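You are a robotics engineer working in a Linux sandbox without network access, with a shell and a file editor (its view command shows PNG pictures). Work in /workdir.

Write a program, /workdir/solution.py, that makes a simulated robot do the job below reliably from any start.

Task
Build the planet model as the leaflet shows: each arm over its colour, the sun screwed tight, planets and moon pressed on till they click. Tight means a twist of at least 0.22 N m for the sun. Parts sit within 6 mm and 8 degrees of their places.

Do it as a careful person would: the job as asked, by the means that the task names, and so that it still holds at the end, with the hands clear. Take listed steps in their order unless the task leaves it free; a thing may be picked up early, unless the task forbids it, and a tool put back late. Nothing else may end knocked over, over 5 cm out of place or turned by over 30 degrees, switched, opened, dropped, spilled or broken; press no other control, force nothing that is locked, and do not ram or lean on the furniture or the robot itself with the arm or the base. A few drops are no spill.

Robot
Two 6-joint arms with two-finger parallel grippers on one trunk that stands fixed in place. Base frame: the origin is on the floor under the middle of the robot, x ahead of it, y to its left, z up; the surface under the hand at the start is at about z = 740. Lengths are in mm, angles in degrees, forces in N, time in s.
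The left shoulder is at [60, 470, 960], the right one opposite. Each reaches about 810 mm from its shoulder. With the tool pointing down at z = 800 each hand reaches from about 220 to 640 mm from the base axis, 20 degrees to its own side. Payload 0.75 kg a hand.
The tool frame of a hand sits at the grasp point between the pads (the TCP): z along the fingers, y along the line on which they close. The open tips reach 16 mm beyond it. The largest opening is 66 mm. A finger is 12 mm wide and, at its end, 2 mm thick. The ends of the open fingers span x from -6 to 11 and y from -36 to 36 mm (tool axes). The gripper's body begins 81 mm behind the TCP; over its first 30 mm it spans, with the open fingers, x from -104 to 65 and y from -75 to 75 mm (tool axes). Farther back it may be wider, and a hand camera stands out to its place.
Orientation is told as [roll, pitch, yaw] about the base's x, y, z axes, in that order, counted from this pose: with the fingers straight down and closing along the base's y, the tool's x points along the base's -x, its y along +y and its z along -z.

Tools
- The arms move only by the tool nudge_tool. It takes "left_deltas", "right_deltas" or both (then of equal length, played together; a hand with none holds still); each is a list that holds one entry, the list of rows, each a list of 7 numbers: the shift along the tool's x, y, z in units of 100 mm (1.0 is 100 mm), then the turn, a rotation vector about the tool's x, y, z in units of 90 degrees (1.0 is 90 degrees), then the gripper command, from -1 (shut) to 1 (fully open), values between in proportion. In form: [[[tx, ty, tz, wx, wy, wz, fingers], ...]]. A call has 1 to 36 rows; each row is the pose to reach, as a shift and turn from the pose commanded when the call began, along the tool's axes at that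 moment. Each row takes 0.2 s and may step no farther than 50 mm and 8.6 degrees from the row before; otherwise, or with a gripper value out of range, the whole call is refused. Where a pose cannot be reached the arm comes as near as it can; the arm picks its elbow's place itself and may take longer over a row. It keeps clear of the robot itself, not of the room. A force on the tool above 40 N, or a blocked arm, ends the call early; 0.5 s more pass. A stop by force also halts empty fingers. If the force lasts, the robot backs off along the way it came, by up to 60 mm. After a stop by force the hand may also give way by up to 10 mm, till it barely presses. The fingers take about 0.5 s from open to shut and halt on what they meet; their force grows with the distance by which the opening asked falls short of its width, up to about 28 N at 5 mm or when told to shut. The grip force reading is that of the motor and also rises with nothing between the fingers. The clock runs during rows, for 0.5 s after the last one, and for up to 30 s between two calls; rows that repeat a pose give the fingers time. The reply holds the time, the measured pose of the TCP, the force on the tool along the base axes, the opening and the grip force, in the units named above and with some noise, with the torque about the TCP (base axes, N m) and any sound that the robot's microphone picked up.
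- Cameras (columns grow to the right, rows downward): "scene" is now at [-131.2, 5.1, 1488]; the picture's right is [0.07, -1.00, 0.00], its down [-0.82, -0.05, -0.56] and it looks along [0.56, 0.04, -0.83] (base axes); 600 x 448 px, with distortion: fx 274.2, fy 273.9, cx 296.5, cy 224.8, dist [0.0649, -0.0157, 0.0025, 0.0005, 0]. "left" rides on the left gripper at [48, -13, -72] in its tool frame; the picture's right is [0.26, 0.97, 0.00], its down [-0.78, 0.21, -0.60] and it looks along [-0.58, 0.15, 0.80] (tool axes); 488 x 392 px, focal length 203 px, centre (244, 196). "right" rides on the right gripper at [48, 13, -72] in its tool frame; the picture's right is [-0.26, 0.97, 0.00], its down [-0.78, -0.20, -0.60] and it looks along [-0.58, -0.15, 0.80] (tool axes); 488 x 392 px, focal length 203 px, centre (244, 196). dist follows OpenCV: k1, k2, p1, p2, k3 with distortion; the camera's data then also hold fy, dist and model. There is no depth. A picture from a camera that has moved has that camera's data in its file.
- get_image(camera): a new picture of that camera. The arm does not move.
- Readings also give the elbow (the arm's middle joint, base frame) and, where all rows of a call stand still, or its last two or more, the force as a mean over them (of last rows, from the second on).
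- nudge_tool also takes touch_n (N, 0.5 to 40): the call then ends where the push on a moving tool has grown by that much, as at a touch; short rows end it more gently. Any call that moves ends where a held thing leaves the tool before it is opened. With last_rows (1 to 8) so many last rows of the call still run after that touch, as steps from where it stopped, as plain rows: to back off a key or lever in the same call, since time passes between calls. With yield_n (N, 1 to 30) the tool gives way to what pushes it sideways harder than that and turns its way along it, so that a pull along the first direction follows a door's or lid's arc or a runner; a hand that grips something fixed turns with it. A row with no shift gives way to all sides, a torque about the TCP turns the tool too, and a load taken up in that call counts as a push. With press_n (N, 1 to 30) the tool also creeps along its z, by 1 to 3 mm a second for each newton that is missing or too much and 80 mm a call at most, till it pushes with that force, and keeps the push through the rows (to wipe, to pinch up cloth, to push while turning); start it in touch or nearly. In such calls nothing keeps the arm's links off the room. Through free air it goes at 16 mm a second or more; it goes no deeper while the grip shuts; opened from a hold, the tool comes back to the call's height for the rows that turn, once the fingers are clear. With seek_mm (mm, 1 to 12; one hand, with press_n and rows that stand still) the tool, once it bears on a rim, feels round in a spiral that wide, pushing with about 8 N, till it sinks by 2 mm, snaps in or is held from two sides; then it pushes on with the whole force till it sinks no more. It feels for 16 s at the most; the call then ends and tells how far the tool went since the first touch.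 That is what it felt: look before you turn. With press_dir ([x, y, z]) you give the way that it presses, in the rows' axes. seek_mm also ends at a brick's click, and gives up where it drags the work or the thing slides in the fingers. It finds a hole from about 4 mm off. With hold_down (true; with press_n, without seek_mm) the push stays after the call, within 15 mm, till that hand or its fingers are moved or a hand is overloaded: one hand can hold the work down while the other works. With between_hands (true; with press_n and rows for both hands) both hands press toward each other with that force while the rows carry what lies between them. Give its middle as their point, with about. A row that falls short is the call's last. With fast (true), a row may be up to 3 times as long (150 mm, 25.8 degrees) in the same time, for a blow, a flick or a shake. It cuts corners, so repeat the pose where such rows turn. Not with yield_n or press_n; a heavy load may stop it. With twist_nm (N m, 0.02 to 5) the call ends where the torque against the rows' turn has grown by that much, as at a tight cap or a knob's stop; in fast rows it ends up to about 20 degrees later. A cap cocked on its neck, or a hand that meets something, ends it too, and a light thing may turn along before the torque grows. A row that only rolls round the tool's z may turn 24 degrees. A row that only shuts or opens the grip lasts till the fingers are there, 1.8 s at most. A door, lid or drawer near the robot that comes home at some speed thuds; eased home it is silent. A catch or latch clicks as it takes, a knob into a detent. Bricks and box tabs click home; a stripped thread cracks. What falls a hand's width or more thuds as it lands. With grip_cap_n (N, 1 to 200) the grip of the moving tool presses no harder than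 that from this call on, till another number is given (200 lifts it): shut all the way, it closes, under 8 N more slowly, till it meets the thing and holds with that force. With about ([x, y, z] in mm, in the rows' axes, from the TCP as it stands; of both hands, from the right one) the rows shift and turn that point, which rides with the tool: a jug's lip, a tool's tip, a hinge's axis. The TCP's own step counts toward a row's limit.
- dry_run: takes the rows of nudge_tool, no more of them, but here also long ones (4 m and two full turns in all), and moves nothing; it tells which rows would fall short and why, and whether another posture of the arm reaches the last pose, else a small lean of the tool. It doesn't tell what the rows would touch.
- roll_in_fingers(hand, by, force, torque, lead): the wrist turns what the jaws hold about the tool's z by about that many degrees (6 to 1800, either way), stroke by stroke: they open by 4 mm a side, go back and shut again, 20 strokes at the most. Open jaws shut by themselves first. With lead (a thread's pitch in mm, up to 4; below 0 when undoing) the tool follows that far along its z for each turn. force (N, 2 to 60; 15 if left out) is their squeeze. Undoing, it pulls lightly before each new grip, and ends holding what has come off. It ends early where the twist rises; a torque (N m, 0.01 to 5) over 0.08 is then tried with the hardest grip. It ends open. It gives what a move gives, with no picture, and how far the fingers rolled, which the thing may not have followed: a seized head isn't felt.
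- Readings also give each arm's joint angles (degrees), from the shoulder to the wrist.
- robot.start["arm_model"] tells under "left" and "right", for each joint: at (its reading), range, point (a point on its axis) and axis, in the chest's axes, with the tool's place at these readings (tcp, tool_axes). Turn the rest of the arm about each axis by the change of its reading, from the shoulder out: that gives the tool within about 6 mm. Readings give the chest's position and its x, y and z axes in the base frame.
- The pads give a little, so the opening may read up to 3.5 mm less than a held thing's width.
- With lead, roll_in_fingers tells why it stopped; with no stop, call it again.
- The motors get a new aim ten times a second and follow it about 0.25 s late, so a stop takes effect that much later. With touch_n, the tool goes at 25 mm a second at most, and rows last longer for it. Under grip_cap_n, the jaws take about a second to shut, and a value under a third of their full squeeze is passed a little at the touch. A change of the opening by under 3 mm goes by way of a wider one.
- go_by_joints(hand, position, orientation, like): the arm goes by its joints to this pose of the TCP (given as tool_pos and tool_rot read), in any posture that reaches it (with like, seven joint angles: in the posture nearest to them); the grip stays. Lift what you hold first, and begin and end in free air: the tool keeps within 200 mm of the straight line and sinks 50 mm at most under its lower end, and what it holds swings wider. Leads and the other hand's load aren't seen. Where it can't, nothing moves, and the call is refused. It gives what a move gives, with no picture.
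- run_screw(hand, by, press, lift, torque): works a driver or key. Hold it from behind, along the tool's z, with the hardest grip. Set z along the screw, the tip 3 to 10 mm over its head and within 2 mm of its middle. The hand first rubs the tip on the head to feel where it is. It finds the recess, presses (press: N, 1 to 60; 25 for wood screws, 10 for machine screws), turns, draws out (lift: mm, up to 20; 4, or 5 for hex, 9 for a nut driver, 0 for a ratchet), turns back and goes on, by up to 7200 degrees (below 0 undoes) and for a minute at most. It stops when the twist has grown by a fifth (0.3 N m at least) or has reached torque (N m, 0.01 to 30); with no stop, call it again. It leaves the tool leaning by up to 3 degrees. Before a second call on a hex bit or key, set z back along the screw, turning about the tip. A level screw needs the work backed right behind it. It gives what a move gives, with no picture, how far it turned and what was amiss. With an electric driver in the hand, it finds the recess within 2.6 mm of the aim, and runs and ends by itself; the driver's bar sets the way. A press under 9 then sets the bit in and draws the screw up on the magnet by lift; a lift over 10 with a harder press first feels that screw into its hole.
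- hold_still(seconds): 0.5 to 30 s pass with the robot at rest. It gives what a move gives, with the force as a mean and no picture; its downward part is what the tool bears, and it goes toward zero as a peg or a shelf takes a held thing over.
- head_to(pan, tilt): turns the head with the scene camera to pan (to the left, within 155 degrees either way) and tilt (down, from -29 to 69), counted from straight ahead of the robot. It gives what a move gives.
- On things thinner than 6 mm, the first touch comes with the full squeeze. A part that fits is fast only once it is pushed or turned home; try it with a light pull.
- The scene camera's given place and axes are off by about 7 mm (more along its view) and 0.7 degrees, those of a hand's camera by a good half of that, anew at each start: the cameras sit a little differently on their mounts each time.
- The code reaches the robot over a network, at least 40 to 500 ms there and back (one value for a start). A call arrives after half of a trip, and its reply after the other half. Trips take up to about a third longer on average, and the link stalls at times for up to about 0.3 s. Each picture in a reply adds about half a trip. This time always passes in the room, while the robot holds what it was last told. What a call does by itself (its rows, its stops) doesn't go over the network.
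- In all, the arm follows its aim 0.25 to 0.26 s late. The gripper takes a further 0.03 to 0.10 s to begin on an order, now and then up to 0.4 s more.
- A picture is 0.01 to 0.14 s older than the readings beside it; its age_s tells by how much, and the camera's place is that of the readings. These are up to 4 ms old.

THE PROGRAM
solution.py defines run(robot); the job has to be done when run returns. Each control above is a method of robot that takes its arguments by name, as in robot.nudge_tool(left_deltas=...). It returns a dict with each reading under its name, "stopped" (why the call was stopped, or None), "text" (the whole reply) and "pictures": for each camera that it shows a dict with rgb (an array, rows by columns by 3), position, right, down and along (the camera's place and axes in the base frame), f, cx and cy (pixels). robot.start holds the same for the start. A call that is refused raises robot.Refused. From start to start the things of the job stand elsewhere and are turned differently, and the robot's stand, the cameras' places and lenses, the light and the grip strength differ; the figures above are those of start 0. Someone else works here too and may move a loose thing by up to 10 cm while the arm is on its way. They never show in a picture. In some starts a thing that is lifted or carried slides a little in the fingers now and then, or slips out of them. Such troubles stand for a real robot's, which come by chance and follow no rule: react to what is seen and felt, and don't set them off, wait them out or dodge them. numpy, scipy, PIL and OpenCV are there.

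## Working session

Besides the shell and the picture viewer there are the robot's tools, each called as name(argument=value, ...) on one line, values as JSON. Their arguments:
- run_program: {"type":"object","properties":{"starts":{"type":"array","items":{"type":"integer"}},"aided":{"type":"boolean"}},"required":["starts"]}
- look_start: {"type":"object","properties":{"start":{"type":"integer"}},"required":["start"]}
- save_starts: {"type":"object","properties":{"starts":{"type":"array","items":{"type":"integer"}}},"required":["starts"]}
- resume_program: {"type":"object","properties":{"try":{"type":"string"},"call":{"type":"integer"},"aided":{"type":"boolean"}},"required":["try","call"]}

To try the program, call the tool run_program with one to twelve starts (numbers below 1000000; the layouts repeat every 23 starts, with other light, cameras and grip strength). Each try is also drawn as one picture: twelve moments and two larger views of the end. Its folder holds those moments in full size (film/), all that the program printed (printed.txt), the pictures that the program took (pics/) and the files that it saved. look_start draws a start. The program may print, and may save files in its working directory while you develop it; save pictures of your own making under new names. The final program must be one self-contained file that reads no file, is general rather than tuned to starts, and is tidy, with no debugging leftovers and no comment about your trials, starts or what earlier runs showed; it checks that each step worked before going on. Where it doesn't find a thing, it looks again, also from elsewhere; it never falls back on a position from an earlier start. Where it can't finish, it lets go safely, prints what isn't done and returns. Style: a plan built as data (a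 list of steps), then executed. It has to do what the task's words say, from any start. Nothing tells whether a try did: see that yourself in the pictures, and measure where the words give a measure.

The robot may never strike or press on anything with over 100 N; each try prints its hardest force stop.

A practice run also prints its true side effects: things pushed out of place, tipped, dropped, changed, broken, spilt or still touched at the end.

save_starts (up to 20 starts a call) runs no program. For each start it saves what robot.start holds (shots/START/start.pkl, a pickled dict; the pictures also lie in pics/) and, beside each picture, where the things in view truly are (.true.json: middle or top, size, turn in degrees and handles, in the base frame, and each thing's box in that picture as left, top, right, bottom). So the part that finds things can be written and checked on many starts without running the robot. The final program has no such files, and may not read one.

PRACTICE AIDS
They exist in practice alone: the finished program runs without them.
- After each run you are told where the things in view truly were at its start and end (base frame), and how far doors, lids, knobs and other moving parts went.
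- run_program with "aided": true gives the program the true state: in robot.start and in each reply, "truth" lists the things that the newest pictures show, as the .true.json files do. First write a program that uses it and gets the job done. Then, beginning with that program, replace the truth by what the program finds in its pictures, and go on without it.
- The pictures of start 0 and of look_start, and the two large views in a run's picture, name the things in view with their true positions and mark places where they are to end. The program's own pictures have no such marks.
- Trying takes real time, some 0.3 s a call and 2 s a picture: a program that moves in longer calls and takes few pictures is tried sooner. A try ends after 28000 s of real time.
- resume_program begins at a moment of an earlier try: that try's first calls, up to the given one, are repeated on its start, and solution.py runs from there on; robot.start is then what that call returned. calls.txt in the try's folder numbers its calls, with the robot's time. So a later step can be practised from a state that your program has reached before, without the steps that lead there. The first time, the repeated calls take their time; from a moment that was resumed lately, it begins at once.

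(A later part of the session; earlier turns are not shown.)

```bash
cd /workdir; cat src/10_geometry.py src/20_arm.py
```

```text
"""Builds the planet model from its parts, in the order of the leaflet.

Both arms calibrate themselves on the star dial, survey the table and slide the
dial to where they reach it from above.  Every part is then looked at, picked
up, brought to its place, felt home and checked.  Lengths are in mm.
"""
import re
from copy import copy
from dataclasses import dataclass, replace
from functools import cached_property
from itertools import islice, product

import cv2
import numpy as np
from scipy.optimize import least_squares
from scipy.spatial import ConvexHull, KDTree
from scipy.spatial.distance import cdist
from scipy.spatial.transform import Rotation

rad, deg, norm = np.radians, np.degrees, np.linalg.norm
EX, EY, EZ = np.eye(3)


class Trouble(Exception):
    """A step did not go as it should."""


# ----------------------------------------------------------------- geometry

def rot_y(a):
    c, s = np.cos(a), np.sin(a)
    return np.array([[c, 0, s], [0, 1, 0], [-s, 0, c]])


def rot_z(a):
    c, s = np.cos(a), np.sin(a)
    return np.array([[c, -s, 0], [s, c, 0], [0, 0, 1]])


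def turn(vector):
    """Rotation matrix of a rotation vector."""
    return cv2.Rodrigues(np.asarray(vector, float))[0]


def turn_vector(matrix):
    return Rotation.from_matrix(matrix).as_rotvec()


def unit(v):
    return v / np.maximum(norm(v, axis=-1, keepdims=True), 1e-9)


def bearing(v):
    return np.arctan2(v[1], v[0])


def wrap(a):
    return (a + np.pi) % (2 * np.pi) - np.pi


def aligning(a, b):
    """The shortest rotation that takes the direction a to b."""
    axis = np.cross(a, b)
    return turn(unit(axis) * np.arctan2(norm(axis), np.dot(a, b)))


class Pose:
    """A rigid placement: position p and rotation R."""

    def __init__(self, p=(0, 0, 0), R=np.eye(3)):
        self.p, self.R = np.array(p, float), R

    def __matmul__(self, other):
        return Pose(self.p + self.R @ other.p, self.R @ other.R)

    def __call__(self, points):
        return np.asarray(points, float) @ self.R.T + self.p

    def __add__(self, shift):
        return Pose(self.p + shift, self.R)

    def __sub__(self, shift):
        return Pose(self.p - shift, self.R)

    def carry(self, balls):
        """Places balls given as rows of x, y, z and radius."""
        balls = np.array(balls, float)
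        return np.c_[self(balls[:, :3]), balls[:, 3]]

    def inverse(self):
        return Pose(-self.R.T @ self.p, self.R.T)

    @property
    def yaw(self):
        return bearing(self.R[:, 0])

    @property
    def tilt(self):
        return np.arccos(np.clip(self.R[2, 2], -1, 1))


FINGERS_DOWN = np.diag([-1., 1, -1])


def leaning(azimuth, lean):
    """Tool rotation with a level closing line; the fingers point toward azimuth by lean."""
    return rot_z(azimuth) @ rot_y(-lean) @ FINGERS_DOWN


# --------------------------------------------------------------- kinematics
# Joints: waist, shoulder, elbow, forearm roll, wrist pitch, tool roll.

SHOULDER = {'left': (60, 470, 960), 'right': (60, -470, 960)}
UPPER_ARM, FOREARM, HAND = np.array([60., 0, 300]), 300., 199.7
WRIST_REACH, WRIST_LIMIT = 592., 600.
JOINT_LOW, JOINT_HIGH = rad([[-120, -80, 20, -158, 6, -165], [120, 69.2, 165, 158, 121, 165]])
COMMAND_RANGE = rad([[-174, -103, 14, -174, -104, -174], [174, 69.9, 177, 174, 125.5, 174]])
JOINT_SCALE = np.array([550., 550, 420, 200, 200, 130])      # mm of motion for a radian
STIFFNESS = deg([2.7, 4.6, 5.6, .82, 1.8, .18])              # N m for a radian


class Linkage:
    """The kinematics of an arm whose shoulder has the pose base."""

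    def __init__(self, base):
        self.base = base

    def chain(self, q):
        """Tool pose, and a point and the axis of every joint."""
        waist = self.base.R @ rot_z(q[0])
        upper = waist @ rot_y(q[1])
        fore = upper @ rot_y(q[2])
        rolled = fore @ rot_z(q[3])
        pitched = rolled @ rot_y(q[4])
        elbow = self.base.p + upper @ UPPER_ARM
        wrist = elbow + fore[:, 2] * FOREARM
        tool = Pose(wrist + pitched[:, 2] * HAND, pitched @ rot_z(q[5]))
        return (tool, [self.base.p] * 2 + [elbow] + [wrist] * 3,
                [waist[:, 2], waist[:, 1], waist[:, 1], fore[:, 2], rolled[:, 1], pitched[:, 2]])

    def forward(self, q):
        return self.chain(q)[0]

    def jacobian(self, q):
        """Metres and radians of the tool for each radian of a joint."""
        tool, points, axes = self.chain(q)
        return np.vstack([np.cross(axes, tool.p - points).T / 1000, np.transpose(axes)])

    def inverse(self, tool):
        tool = self.base.inverse() @ tool
        w = tool.p - tool.R[:, 2] * HAND
        upper, offset = norm(UPPER_ARM), np.arctan2(UPPER_ARM[0], UPPER_ARM[2])
        bend = np.arccos(np.clip((w @ w - upper ** 2 - FOREARM ** 2) / (2 * upper * FOREARM), -1, 1))
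        shoulder = (np.arctan2(norm(w[:2]), w[2]) - offset
                    - np.arctan2(FOREARM * np.sin(bend), upper + FOREARM * np.cos(bend)))
        m = (rot_z(bearing(w)) @ rot_y(shoulder + bend + offset)).T @ tool.R
        return np.array([bearing(w), shoulder, bend + offset, np.arctan2(m[1, 2], m[0, 2]),
                         np.arccos(np.clip(m[2, 2], -1, 1)), np.arctan2(m[2, 1], -m[2, 0])])

    def stretch(self, tool):
        return norm(tool.p - tool.R[:, 2] * HAND - self.base.p)

    def reach(self, tool, easily=False):
        """The joints for a tool pose, or None if it lies outside the arm's range."""
        if self.stretch(tool) > (WRIST_REACH if easily else WRIST_LIMIT):
            return None
        q = self.inverse(tool)
        return q if np.all(q > JOINT_LOW) and np.all(q < JOINT_HIGH) and q[4] > easily * rad(14) else None


# ------------------------------------------------------------------ one arm

FULL_OPENING = 66.
EASING = (15, 10.5, 6.8, 3.8, 1.8, .6, 0)       # the heights through which a dip comes down


def read_tool(reply, side):
    turned = Rotation.from_euler('xyz', reply[side + '_tool_rot'], degrees=True).as_matrix()
    return Pose(reply[side + '_tool_pos'], turned @ FINGERS_DOWN)


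def read_camera(picture):
    axes = np.array([picture['right'], picture['down'], picture['along']], float).T
    return Pose(picture['position'], Rotation.from_matrix(axes).as_matrix())


class Arm(Linkage):
    """Moves one arm in true joint angles, making up for offsets, sag and friction."""

    SETTLED = rad([.03, .04, .05, .07, .07, .25])

    def __init__(self, robot, side):
        super().__init__(Pose(SHOULDER[side]))
        self.nominal = Linkage(self.base)
        self.robot, self.side, self.reply = robot, side, robot.start
        tool = read_tool(robot.start, side)
        self.given_mount = tool.inverse() @ read_camera(robot.start['pictures'][side])
        self.mount = self.given_mount
        self.offset = np.zeros(6)
        self.command = self.nominal.inverse(tool)
        self.slope = np.zeros(6)            # the joints' change for each mm of the last dip
        self.opening = FULL_OPENING
        self.lost = False
        self.snapped = False                # whether the last sound was of something snapping on
        self.load = self.held = None        # the part in the fingers and its pose in the tool's frame
        self.woods, self.last_view = [], None

    @property
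    def q(self):
        return self.nominal.inverse(read_tool(self.reply, self.side)) + self.offset

    @property
    def tool(self):
        return self.forward(self.q)

    @property
    def width(self):
        return self.reply[self.side + '_gripper_width']

    @property
    def fingers(self):
        return float(2 * self.opening / FULL_OPENING - 1)

    @property
    def force(self):
        return np.array(self.reply[self.side + '_ft_force'])

    @property
    def twist(self):
        """The torque with which the tool turns things clockwise, seen from above."""
        return self.reply[self.side + '_torque'][2]

    def lead(self, q):
        """How far the joints' commands must lead them when they move down and up their scales."""
        tool, points, _ = self.chain(q)
        lever = norm((.55 * points[3] + .45 * tool.p - self.base.p)[:2]) / 100
        return rad([[-.17, .06 - .37 * lever, -.4, -.15, -.4, -.25], [.12, 1.3 - .16 * lever, .55, .35, .15, .2]])

    def play(self, rows, command):
        """Plays rows that end at a command; after an early end the command is no longer known."""
        reply = self.robot.nudge_tool(**{self.side + '_deltas': [[[*map(float, row), self.fingers] for row in rows]]})
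        self.reply, self.command = reply, command
        for word in re.findall('snap|pop', reply.get('heard') or ''):
            self.snapped = word == 'snap'
        if reply['stopped'] or 'out of reach' in reply['text']:
            self.lost = True
            self.command = self.bearing_down(0)
            raise Trouble(f'the {self.side} arm stopped early ({reply["stopped"] or "out of reach"})')

    def resume(self):
        """Makes the commanded pose known again, by swaying all joints to and fro in free air."""
        middle, self.lost = self.q, False
        for k in range(1, 5):
            goal = middle + (-1) ** k * rad(4)
            self.follow([goal], hold=1)
            self.command = self.command + (self.q - goal) / k

    def send(self, commands, hold=0, step=46.):
        """Plays commanded joint vectors, split into rows of a permitted size."""
        rows, last = [], self.command
        for command in commands:
            command = np.clip(command, *COMMAND_RANGE)
            for n in range(1, 200):
                qs = np.linspace(last, command, n + 1)
                poses = [self.nominal.forward(q) for q in qs]
                if all(norm(a.p - b.p) < step and np.trace(a.R.T @ b.R) > 1 + 2 * np.cos(rad(8.4))
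                       for a, b in zip(poses, poses[1:])):
                    break
            rows += list(zip(qs[1:], poses[1:]))
            last = command
        rows += [(last, self.nominal.forward(last))] * hold
        while rows:
            origin, deltas = self.nominal.forward(self.command).inverse(), []
            while rows and len(deltas) < 36:
                move = origin @ rows[0][1]
                if deltas and np.trace(move.R) < -.9:
                    break
                deltas.append([*move.p / 100, *deg(turn_vector(move.R)) / 90])
                last = rows.pop(0)[0]
            self.play(deltas, last)

    def follow(self, qs, force=None, **options):
        """Goes through true joint vectors; force is what the tool is to put on its surroundings."""
        at, commands = self.q, []
        command = np.clip(self.command, *(at - self.offset + self.lead(at)))
        for q in qs:
            moves = abs(q - at) > self.SETTLED
            command = np.where(moves, q - self.offset + np.where(q > at, *self.lead(q)[::-1]), command)
            at = np.where(moves, q, at)
            commands.append(command + self.give(q, force))
        self.send(commands, **options)

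    def give(self, q, force):
        """How far the joints' commands must lead for the tool to push with a force."""
        return 0 if force is None else self.jacobian(q)[:3].T @ force / STIFFNESS

    def glide(self, goal, pace=12., **options):
        """Goes to a tool pose along a straight line, by pace mm a row."""
        start = self.tool
        spin = turn_vector(goal.R @ start.R.T)
        shares = np.linspace(0, 1, 2 + int(max(norm(goal.p - start.p), 150 * norm(spin)) / pace))[1:]
        self.follow([np.clip(self.inverse(Pose(start.p + (goal.p - start.p) * s, turn(spin * s) @ start.R)),
                             JOINT_LOW - .05, JOINT_HIGH + .02) for s in shares], **options)

    def dip(self, goal):
        """Comes straight down to a pose from a little above it; returns by how much it missed.

        Every joint runs one way from the start, so that its friction is the same each time.
        """
        q = self.inverse(goal)
        shifts, above = self.jacobian(q)[:3], self.inverse(goal + EZ * EASING[0]) - q
        for joint, angle, others in ((0, min(rad(.6), q[4] / 40), [3]), (2, rad(.8) * np.sign(above[2]), [1, 4])):
            above[joint] += angle
            above[others] -= np.linalg.lstsq(shifts[:, others], shifts[:, joint] * angle, rcond=None)[0]
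        low = q - self.offset + np.where(above < 0, *self.lead(q)[::-1])
        top = q + above - self.offset + np.where(above < 0, *self.lead(q))
        self.slope = above / EASING[0]
        self.send([top, top] + [low + self.slope * height for height in EASING[1:]], hold=1)
        return self.tool.p - goal.p

    def sink(self, depth, push=0.):
        """Carries the last dip on by some depth, then pushes down harder by some force."""
        steps = [self.command - self.slope * d for d in np.linspace(0, depth, 2 + int(abs(depth) / 1.2))[1:]]
        self.send(steps + [steps[-1] + self.give(self.q, -EZ * push * s) for s in (.5, 1) if push], hold=1)

    def lower(self, height, push):
        """Carries the last dip on till the tool is down at a height or bears harder by some force."""
        idle, snapped = self.force[2], self.snapped
        for _ in range(int((self.tool.p[2] - height + 8) / 2.5)):
            self.sink(np.clip(self.tool.p[2] - height + .5, 1.2, 2.5))
            log('     lower', self.tool.p[2] - height, self.force, self.snapped)
            if self.tool.p[2] < height + .3 or self.force[2] - idle > push or self.snapped > snapped:
                break

    def bearing_down(self, push):
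        """The command that leaves the arm where it is, pushing down on what it touches."""
        give, (down, up) = self.give(self.q, -EZ * push), self.lead(self.q)
        return self.q - self.offset + give + (up + down) / 2 + np.tanh(give / rad(.1)) * (up - down) / 2

    def roll_to(self, angle):
        """Turns the last joint alone, keeping whatever push the command holds."""
        turns = np.linspace(0, angle - self.offset[5] - self.command[5], 2 + int(abs(angle - self.q[5]) / rad(18)))
        rows = [[0, 0, 0, 0, 0, deg(a) / 90] for a in turns[1:]]
        self.play(rows + rows[-1:], self.command + np.eye(6)[5] * turns[-1])

    def relax(self):
        """Takes away whatever push the command still holds."""
        self.send([self.bearing_down(0)])

    def grip(self, opening):
        self.opening = np.clip(opening, 0, FULL_OPENING)
        self.send([], hold=2)

    def view(self):
        picture = self.robot.get_image(camera=self.side)['pictures'][self.side]
        self.last_view = View(picture, self)
        return self.last_view
```

```bash
cd /workdir; cat src/30_view.py src/40_parts.py src/50_world.py
```

```text
# ----------------------------------------------------------------- pictures

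TABLE = 740.
WOOD = np.array([170., 125, 75])


class View:
    """A picture with its camera; colours are scaled so that the table looks alike in all."""

    def __init__(self, picture, arm=None):
        self.arm, self.read = arm, arm and arm.q - arm.offset
        self.focal = np.array([picture['f'], picture.get('fy', picture['f'])], float)
        self.centre = np.array([picture['cx'], picture['cy']], float)
        self.dist = picture.get('dist')
        self.pose = read_camera(picture)
        self.width = arm.width if arm else None
        self.locate()
        self.raw = np.asarray(picture['rgb'])
        woods = arm.woods if arm else []
        if len(woods) < 20:
            woods.append(self.wood_colour())
        self.gain = (WOOD / np.median(woods, 0)).astype('f4')

    def colours(self, uv, how=cv2.INTER_LINEAR):
        return sample(self.raw, uv, how) * self.gain

    def riding(self, frame):
        """This view with its camera told in another frame."""
        view = copy(self)
        view.pose = frame.inverse() @ self.pose
        return view

    def shows(self, points):
        uv = self.project(points)
        u, v = np.moveaxis(np.where(self.inside(uv)[..., None], uv, 0).astype(int), -1, 0)
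        return (u > 0) & (self.free[v, u] > 0) & ((points - self.pose.p) @ self.pose.R[:, 2] > 15)

    def locate(self):
        if self.arm:
            self.tool = self.arm.forward(self.read + self.arm.offset)
            self.pose = self.tool @ self.arm.mount

    def project(self, points, pose=None):
        pose = pose or self.pose
        local = (points - pose.p) @ pose.R
        xy = np.clip(local[..., :2] / np.maximum(local[..., 2:], 1), -2, 2)
        if self.dist is not None:
            k1, k2, p1, p2, _ = self.dist
            x, y, r2 = xy[..., :1], xy[..., 1:], np.minimum((xy * xy).sum(-1, keepdims=True), 3)
            xy = xy * (1 + k1 * r2 + k2 * r2 * r2) + np.concatenate(
                [2 * p1 * x * y + p2 * (r2 + 2 * x * x), p1 * (r2 + 2 * y * y) + 2 * p2 * x * y], -1)
        return xy * self.focal + self.centre

    def inside(self, uv, margin=2):
        return np.all((uv >= margin) & (uv < np.array(self.raw.shape[1::-1]) - margin), -1)

    def wood_colour(self):
        uv = self.project(table_grid(230, 760, -600, 600, 8)).reshape(-1, 2)
        u, v = uv[self.inside(uv)].astype(int).T
        seen = self.raw[v, u].astype(float) + 1
        seen = seen[(seen[:, 0] > 1.35 * seen[:, 2]) & (seen[:, 0] > seen[:, 1]) & (seen[:, 0] > 60)]
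        return np.median(seen, 0) if len(seen) > 30 else WOOD

    @cached_property
    def free(self):
        """The pixels that the hand's own fingers do not cover."""
        mask = np.ones(self.raw.shape[:2], 'u1')
        for points in finger_points(FINGER_OUTLINE, self.width) if self.arm else ():
            local = self.arm.mount.inverse()(points)
            local = local[local[:, 2] > 6]
            outline = cv2.convexHull((local[:, :2] / local[:, 2:] * self.focal + self.centre).astype('i4'))
            cv2.fillConvexPoly(mask, outline, 0)
        return cv2.erode(mask, np.ones((3, 3)), iterations=2)

    def bare_wood(self):
        red, green, blue = np.log(cv2.GaussianBlur(self.raw * self.gain, (0, 0), 1) + 2).transpose(2, 0, 1)
        warm = green - blue
        wood = (warm > .27) & (warm < .95) & (abs(red - green - .6 * warm) < .13) & (green > np.log(35))
        return cv2.morphologyEx(wood.astype('u1'), cv2.MORPH_OPEN, np.ones((5, 5))) > 0


def table_grid(x0, x1, y0, y1, step, z=TABLE):
    x, y = np.meshgrid(np.arange(x0, x1, step), np.arange(y0, y1, step))
    return np.dstack([x, y, np.full(x.shape, z)])


def sample(image, uv, how=cv2.INTER_LINEAR):
    return cv2.remap(image, uv[..., 0].astype('f4'), uv[..., 1].astype('f4'), how)


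# ----------------------------------------------------------------- the dial
# Its frame lies in the middle of its face, with x along the green arrow.

FACE = 20.5
ARROWS = ('green', 'yellow', 'red', 'grey', 'orange', 'blue')
ARROW_COLOURS = np.array([[90., 170, 100], [230, 190, 50], [200, 50, 45],
                          [130, 130, 135], [225, 130, 60], [50, 100, 190]])
FACE_COLOUR = np.array([50., 52, 80])
ARROW_SHAPE = np.array([[81.6, 0, 0], [35.7, 11.25, 0], [45.6, 0, 0], [35.7, -11.25, 0]])


def arrow_edges():
    """Points on the arrows' outlines, with their outward normals and the arrow's number."""
    spans = (np.linspace(.2, .9, 10), np.linspace(.3, .7, 3), np.linspace(.3, .7, 3), np.linspace(.1, .8, 10))
    edges = [(a + (b - a) * s, np.cross(unit(b - a), EZ))
             for a, b, span in zip(ARROW_SHAPE, np.roll(ARROW_SHAPE, -1, 0), spans) for s in span]
    turned = np.concatenate([np.array(edges) @ rot_z(k * np.pi / 3).T for k in range(6)])
    return turned[:, 0], turned[:, 1], np.repeat(np.arange(6), len(edges))


EDGE_POINTS, EDGE_NORMALS, EDGE_ARROW = arrow_edges()


def spot_dial(view, middle, radius, yaws):
    """Rough pose of the dial near a place, by matching its face; and how well it matches."""
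    def opponents(rgb):
        return np.dstack([rgb[..., 0] - rgb[..., 2], rgb[..., 1] - rgb[..., 0]])

    corner, size = np.array(middle[:2]) - radius - 100, 2 * radius + 200
    grid = table_grid(corner[0], corner[0] + size, corner[1], corner[1] + size, 2, TABLE + FACE)
    flat = opponents(view.colours(view.project(grid)))
    best = (-1, None)
    for yaw in yaws:
        face = np.tile(WOOD.astype('f4'), (100, 100, 1))
        cv2.circle(face, (50, 50), 48, FACE_COLOUR.tolist(), -1)
        for k, colour in enumerate(ARROW_COLOURS):
            shape = (ARROW_SHAPE @ rot_z(yaw + k * np.pi / 3).T)[:, :2] / 2 + 50
            cv2.fillPoly(face, [(shape * 8).astype('i4')], colour.tolist(), shift=3)
        _, score, _, at = cv2.minMaxLoc(cv2.matchTemplate(flat, opponents(face), cv2.TM_CCOEFF_NORMED))
        if score > best[0]:
            best = (score, Pose([*(corner + 100 + 2 * np.array(at)), TABLE + FACE], rot_z(yaw)))
    return best[1], best[0]


def trace_arrows(view, dial, width):
    """Finds the arrows' edges within width pixels of where this dial pose puts them."""
    uv = view.project(dial(EDGE_POINTS))
    along = unit(view.project(dial(EDGE_POINTS + np.cross(EZ, EDGE_NORMALS) * .1)) - uv)
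    out = view.project(dial(EDGE_POINTS + EDGE_NORMALS * .1)) - uv
    out = unit(out - along * (out * along).sum(1, keepdims=True))
    steps = np.arange(-width - 1, width + 1.01, .5)
    strip = view.colours(uv[:, None] + out[:, None] * steps[:, None], cv2.INTER_CUBIC)
    contrast = ARROW_COLOURS[EDGE_ARROW] - FACE_COLOUR
    level = np.einsum('ijk,ik->ij', strip, contrast / (contrast ** 2).sum(1, keepdims=True))
    fall = level[:, :-2] - level[:, 2:]
    fall = fall[:, :-2] / 4 + fall[:, 1:-1] / 2 + fall[:, 2:] / 4
    i, row = np.clip(fall.argmax(1), 1, fall.shape[1] - 2), np.arange(len(uv))
    a, b, c = fall[row, i - 1], fall[row, i], fall[row, i + 1]
    shift = steps[i + 2] + .5 * np.clip(.5 * (a - c) / (a - 2 * b + c - 1e-9), -1, 1)
    found = uv + out * shift[:, None]
    beyond = view.colours((found + 3 * out)[:, None])[:, 0]
    good = (b > .08) & (beyond[:, 2] > beyond[:, 0]) & view.inside(uv, 4)
    return found, out, good


def fit_dial(view, dial, level):
    """Fits the dial to its arrows' edges; returns the pose and how many edge points agree."""
    free = [0, 1, 5] if level else list(range(6))
    for width in (10, 6, 3, 2, 2):
        found, out, good = trace_arrows(view, dial, width)
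        if good.sum() < 15:
            return dial, 0

        def moved(x):
            change = np.zeros(6)
            change[free] = x[1:]
            return Pose(dial.p + change[:3], turn(change[3:] / 100) @ dial.R)

        def misfit(x):
            gaps = ((view.project(moved(x)(EDGE_POINTS)) - found) * out).sum(1)[good] + x[0]
            return np.r_[gaps, 3 * x[0], x[1:] * (.1 if width > 6 else .001)]

        fit = least_squares(misfit, np.zeros(len(free) + 1), loss='cauchy', f_scale=width / 6)
        dial = moved(fit.x)
    return dial, int((abs(fit.fun[:good.sum()]) < .6).sum())


def calibrate(arms, sightings, dials):
    """Fits the arms' joint offsets, camera mounts and bases, and the dial's places, to the sightings.

    A sighting is (view, the dial's pose in the camera, which of the dial's places).
    Returns the places and how far off each sighting is.
    """
    def unpack(x):
        for arm, y in zip(arms, x[:34].reshape(2, 17)):
            arm.offset = rad(y[:6])
            arm.mount = Pose(arm.given_mount.p + y[6:9], arm.given_mount.R @ turn(rad(y[9:12])))
            arm.base = Pose(arm.nominal.base.p + y[12:15], turn(rad([*y[15:], 0])))
        return [Pose(dial.p + y[:3], rot_z(rad(y[3])) @ dial.R)
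                for dial, y in zip(dials, x[34:].reshape(-1, 4))]

    def misfit(x):
        places, gaps = unpack(x), []
        for view, seen, k in sightings:
            view.locate()
            dial = view.pose @ seen
            twist = dial.R @ places[k].R.T
            gaps += [(dial.p - places[k].p) / .4, deg((twist - twist.T)[[2, 0, 1], [1, 2, 0]] / 2) / .15]
        spread = [3, 2, 2, 4, 2, 3, 8, 8, 8, .6, .6, .6, 3, 3, 3, 1, 1] * 2 + [50, 50, .2, 20] * len(dials)
        return np.concatenate(gaps + [x / spread])

    fit = least_squares(misfit, np.zeros(34 + 4 * len(dials)), loss='soft_l1', f_scale=2)
    gaps = misfit(fit.x)[:6 * len(sightings)].reshape(-1, 6)
    return unpack(fit.x), .4 * norm(gaps[:, :3], axis=1)


# ---------------------------------------------------------------- the parts

def box(x, y, z):
    return np.array([[a, b, c] for a in x for b in y for c in z], float)


def prism(radius, low, high, sides=20, x=0.):
    a = (np.arange(sides) + .5) * 2 * np.pi / sides
    return np.array([[x + radius * np.cos(t), radius * np.sin(t), z] for t in a for z in (low, high)])


def beads(a, b, radius):
    line = np.linspace(a, b, 2 + int(norm(np.subtract(b, a)) / (1.5 * radius)))
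    return np.c_[line, np.full(len(line), radius)]


def bead_ring(radius, z, size, count):
    return np.c_[prism(radius, z, z, count)[::2], np.full(count, size)]


@dataclass(eq=False)
class Part:
    name: str
    kind: str
    paint: str
    solids: list            # convex point sets that show the paint; a number is a ball's radius
    balls: np.ndarray       # balls that stand for it as an obstacle
    radius: float
    foot: float = 0         # height of its origin when it stands upright
    hole: np.ndarray = None     # the upper rim of its bore
    pins: tuple = ()        # (distance from the hub, height) of an arm's pins
    pose: Pose = None
    fitted: bool = False

    @property
    def spots(self):
        """Points at which its paint shows."""
        if self.foot:
            return np.vstack([rim(self.radius * .6, z * self.radius, 4) for z in (-.3, .3)])
        return self.balls[self.balls[:, 2] < 8, :3]

    @property
    def lying(self):
        return bool(self.pose.tilt > .3)

    @property
    def banded(self):
        return self.name == 'orange planet'

    def bottom(self, pose):
        """The height of its lowest point at a pose."""
        return min(pose.p[2] - solid if np.isscalar(solid) else pose(solid)[:, 2].min() for solid in self.solids)

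    @cached_property
    def rests(self):
        """The rotations in which it lies steady on its side."""
        if self.kind == 'arm':
            return [rot_y(7.5 / self.pins[-1][0]) @ turn(EX * side * np.pi / 2) for side in (1, -1)]
        if not self.foot:
            return [rot_y(np.pi / 2)] * (self.kind == 'collar')
        tilts = [rot_y(tilt) for tilt in rad(np.arange(30, 150))]
        falls = np.diff([-self.bottom(Pose(3 * R[:, 2], R)) for R in tilts]) < 0
        return [tilts[k] for k in 1 + np.flatnonzero(falls[:-1] & ~falls[1:])]

    def placed_balls(self, pose=None):
        return (pose or self.pose).carry(self.balls)


HUB_HEIGHT, HUB_FLATS, SOCKET, STUD = 12., 21.6, 8., 7.
BOARD, BOARD_RIM, RING_STAND = 6., 10.5, 15.
FLANGE_TOP, POST_TOP, SUN_SEAT, STUD_TOP = 8., 90.5, 93.5, 103.5      # above the dial's face
# The boards' half sizes and their pegs as balls; the ring's stand is in the middle of the second.
BOARDS = (((119, 129), [(-85, y, 8, 4.5) for y in range(-100, 101, 40)] + [(72, 100, 8, 4.5)]),
          ((125, 125), [(x, y, 10, 2) for x in (-75, 0, 75) for y in (-75, 0, 75)]))


def rim(radius, z, sides=20):
    return prism(radius, z, z, sides)[::2]


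def arm_part(colour, *pins):
    """Origin under the middle of the hub, x along the bar."""
    end = max(x for x, _ in pins) + 6
    cuts = np.linspace(10, end, 2 + int(end / 60))
    solids = [prism(12.5, 0, HUB_HEIGHT, 6)] + [box(x, (-5, 5), (0, 4)) for x in zip(cuts, cuts[1:])]
    balls = [bead_ring(6.5, 6, 6, 6), beads((16, 0, 4), (end - 4, 0, 4), 4)]
    balls += [beads((x, 0, 8), (x, 0, height - 4), 4) for x, height in pins]
    return Part(colour + ' arm', 'arm', colour, solids, np.vstack(balls), HUB_FLATS / 2,
                hole=rim(5.9, HUB_HEIGHT, 6), pins=pins)


def ball_part(name, radius, paint=None, kind='planet', stem=(4.5, SOCKET), ledge=0):
    """Origin in the middle of the ball, with the socket or stem below it."""
    foot = radius + stem[1]
    solids = [radius, prism(stem[0], -foot, 0)] + [prism(ledge, -2, 0)] * bool(ledge)
    balls = [[0, 0, 0, radius], [0, 0, stem[0] - foot, stem[0]]]
    balls += list(bead_ring(ledge - 3, -1, 3, 16)) * bool(ledge)
    return Part(name, kind, paint or name.split()[0], solids, np.array(balls, float), radius, foot)


def make_parts():
    parts = [arm_part('yellow', (160, 106)), arm_part('orange', (130, 91)), arm_part('red', (106, 90)),
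             arm_part('blue', (85, 76), (111, 80)), arm_part('green', (66, 65)), arm_part('grey', (50, 55)),
             ball_part('sun', 25.3, 'gold', 'sun', (7.5, 16)), ball_part('yellow planet', 17, ledge=20),
             ball_part('orange planet', 20), ball_part('red planet', 8.5), ball_part('blue planet', 10.5),
             ball_part('green planet', 10), ball_part('grey planet', 7.5), ball_part('white moon', 6.5),
             Part('brass collar', 'collar', 'brass', [prism(11, 0, 14)], bead_ring(4, 7, 7, 6), 11,
                  hole=rim(6.1, 14)),
             Part('planet ring', 'ring', 'cream', [prism(29, 0, 4, 32)], bead_ring(26, 2, 3, 30), 29,
                  hole=rim(17.4, 4, 32))]
    return {part.name: part for part in parts}


# ------------------------------------------------------- room to move about

def convex(corners):
    """Half-spaces and surface points of the hull of some corners."""
    hull = ConvexHull(corners)
    planes = np.unique(hull.equations.round(4), axis=0)
    ends = hull.points[hull.simplices]
    points = [a + (b - a) * s for a, b in zip(ends.reshape(-1, 3), np.roll(ends, 1, 1).reshape(-1, 3))
              for s in np.linspace(0, 1, 2 + int(norm(b - a) / 22))]
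    return planes, np.unique(np.round(points, 1), axis=0)


# A finger, with y counted outward from its pad, and the rest of the hand.
TIP = 16.3
FINGERTIP = box((-2.5, 7.5), (0, 2.5), (TIP,))
FINGER = convex(np.vstack([FINGERTIP, box((-20, 25), (0, 28), (-35,)),
                           box((-25, 31), (0, 30), (-52,)), box((-25, 30), (10, 32), (-81,))]))
FINGER_OUTLINE = convex(np.vstack([FINGERTIP, box((-9, 11), (0,), (-14,)),
                                   box((-16, 13), (0,), (-45,)), box((-20, 25), (16, 28), (-35,)),
                                   box((-25, 31), (16, 30), (-52,)), box((-25, 30), (16, 32), (-81,))]))[1]
PAD_MIDDLE = 2.5
HAND_BODY = [convex(b) for b in (box((-32, 24), (-75, 75), (-110, -81)),
                                 np.vstack([box((38, 57), (-25, 25), (-65,)), box((24, 68), (-25, 25), (-100, -82))]),
                                 box((-104, -32), (-30, 30), (-150, -85)),
                                 box((-35, 35), (-35, 35), (-230, -110)))]
BODY_POINTS = np.vstack([points for _, points in HAND_BODY])


def finger_points(points, opening):
    one = points + EY * opening / 2
    return one, one * [1, -1, 1]


def depth_outside(points, planes):
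    return (points @ planes[:, :3].T + planes[:, 3]).max(-1)


class Floor:
    """A height map of whatever lies on the table."""

    X0, X1, Y0, Y1, CELL = 100., 1000., -800., 800., 2.5

    def __init__(self):
        self.grid = table_grid(self.X0, self.X1, self.Y0, self.Y1, self.CELL)
        self.height = self.grid[..., 2].copy()

    def cells(self, points):
        cell = np.round((np.asarray(points)[..., :2] - [self.X0, self.Y0]) / self.CELL).astype('i4')
        return np.clip(cell, 0, np.array(self.height.shape[::-1], 'i4') - 1)

    def __call__(self, points):
        cell = self.cells(points)
        return self.height[cell[..., 1], cell[..., 0]]

    def lay(self, points):
        """Sets the ground under a convex shape to the shape's top."""
        cv2.fillConvexPoly(self.height, cv2.convexHull(self.cells(points)), float(points[:, 2].max()))

    def under(self, other):
        """This ground with another height map on top of it."""
        floor = copy(self)
        floor.height = np.maximum(self.height, other)
        return floor


def clutter_heights(scene, floor, dial):
    """How high the big things about may be: up to where the scene camera sees wood behind them."""
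    ground = floor.grid[::4, ::4]
    levels = np.arange(0, 340, 10.)
    uv = scene.project(ground[:, :, None] + levels[:, None] * EZ)
    u, v = np.where(scene.inside(uv)[..., None], uv, 0).astype(int).transpose(3, 0, 1, 2)
    clear = scene.bare_wood()[v, u] & (u > 0)
    heights = np.where(clear.any(-1), levels[clear.argmax(-1)], levels[-1])
    heights[norm(ground[..., :2] - dial.p[:2], axis=-1) < 125] = 0
    heights[ground[..., 0] < 260] = 0
    heights = cv2.morphologyEx(heights, cv2.MORPH_OPEN, np.ones((5, 5)))
    heights = cv2.dilate(cv2.morphologyEx(heights, cv2.MORPH_CLOSE, np.ones((5, 5))), np.ones((2, 2)))
    return TABLE + cv2.resize(heights, floor.height.shape[::-1], interpolation=cv2.INTER_NEAREST)


class Room:
    """Obstacles as a height map and balls (x, y, z, radius)."""

    def __init__(self, floor, balls):
        self.floor, self.balls = floor, balls

    def hand_gaps(self, tool, opening):
        """Clearance of a hand from the floor, also as the fingertips begin to close, and from the balls."""
        points = tool(np.vstack([*finger_points(FINGER[1], opening), *finger_points(FINGERTIP, max(opening - 9, 0)),
                                 BODY_POINTS]))
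        low = (points[:, 2] - self.floor(points)).min()
        local = tool.inverse()(self.balls[:, :3])
        near = norm(local + EZ * 90, axis=1) < 190
        if not near.any():
            return low, 50.
        local, radii = local[near], self.balls[near, 3]
        mirrored = np.c_[local[:, 0], abs(local[:, 1]) - opening / 2, local[:, 2]]
        gaps = [depth_outside(mirrored, FINGER[0])] + [depth_outside(local, p) for p, _ in HAND_BODY]
        return low, (np.min(gaps, 0) - radii).min()

    def ball_gaps(self, balls):
        low = (balls[:, 2] - balls[:, 3] - self.floor(balls)).min()
        return low, (cdist(balls[:, :3], self.balls[:, :3]) - balls[:, 3:] - self.balls[:, 3]).min()

    def clearance(self, arm, q, opening, load=None):
        """Least clearance of hand, forearm and a load given as balls in the tool's frame."""
        tool, points, _ = arm.chain(q)
        balls = np.c_[np.linspace(points[2], points[3], 6), np.full(6, 45.)]
        if load is not None:
            balls = np.vstack([balls, tool.carry(load)])
        return min(*self.hand_gaps(tool, opening), *self.ball_gaps(balls))

    def route(self, arm, start, goal, opening, load=None, margin=22.):
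        """Joint vectors from start to goal along the lowest way that passes over everything."""
        ends = [self.clearance(arm, q, opening, load) - 2 for q in (start, goal)]
        best, best_legs = -15, None
        for height in (0, 820, 860, 900, 940, 980, 1030, 1090):
            for pulls in ((0, 0), (.6, .6), (0, .6), (.6, 0)):
                legs = [start, *raised(arm, start, height, pulls[0]), *raised(arm, goal, height, pulls[1])[::-1], goal]
                spare = np.inf
                for q in np.vstack([np.linspace(a, b, 2 + int(abs((b - a) * JOINT_SCALE).max() / 14))
                                    for a, b in zip(legs, legs[1:])]):
                    wanted = min(margin, *(gap + .12 * norm((q - end) * JOINT_SCALE)
                                           for gap, end in zip(ends, (start, goal))))
                    spare = min(spare, self.clearance(arm, q, opening, load) - wanted)
                    if spare <= best:
                        break
                if spare > best:
                    best, best_legs = spare, legs[1:]
                if best >= 0:
                    return best_legs
        if best_legs is None:
            raise Trouble(f'no free way for the {arm.side} hand')
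        return best_legs


def raised(arm, q, height, pull):
    """Joint vectors that lift the tool to a height, drawing it in by pull and as reach demands."""
    tool, steps = arm.forward(q), []
    inward = unit((arm.base.p - tool.p) * [1, 1, 0])
    rise = max(height - tool.p[2], 0)
    for lift in np.linspace(0, rise, 1 + int(np.ceil(rise / 45)))[1:]:
        goal = tool + lift * (EZ + pull * inward)
        wrist = goal.p - goal.R[:, 2] * HAND - arm.base.p
        excess = norm(wrist[:2]) - np.sqrt(max(WRIST_REACH ** 2 - wrist[2] ** 2, 0))
        q = np.clip(arm.inverse(goal + inward * max(excess, 0)), JOINT_LOW, JOINT_HIGH)
        steps.append(q)
    return steps
```

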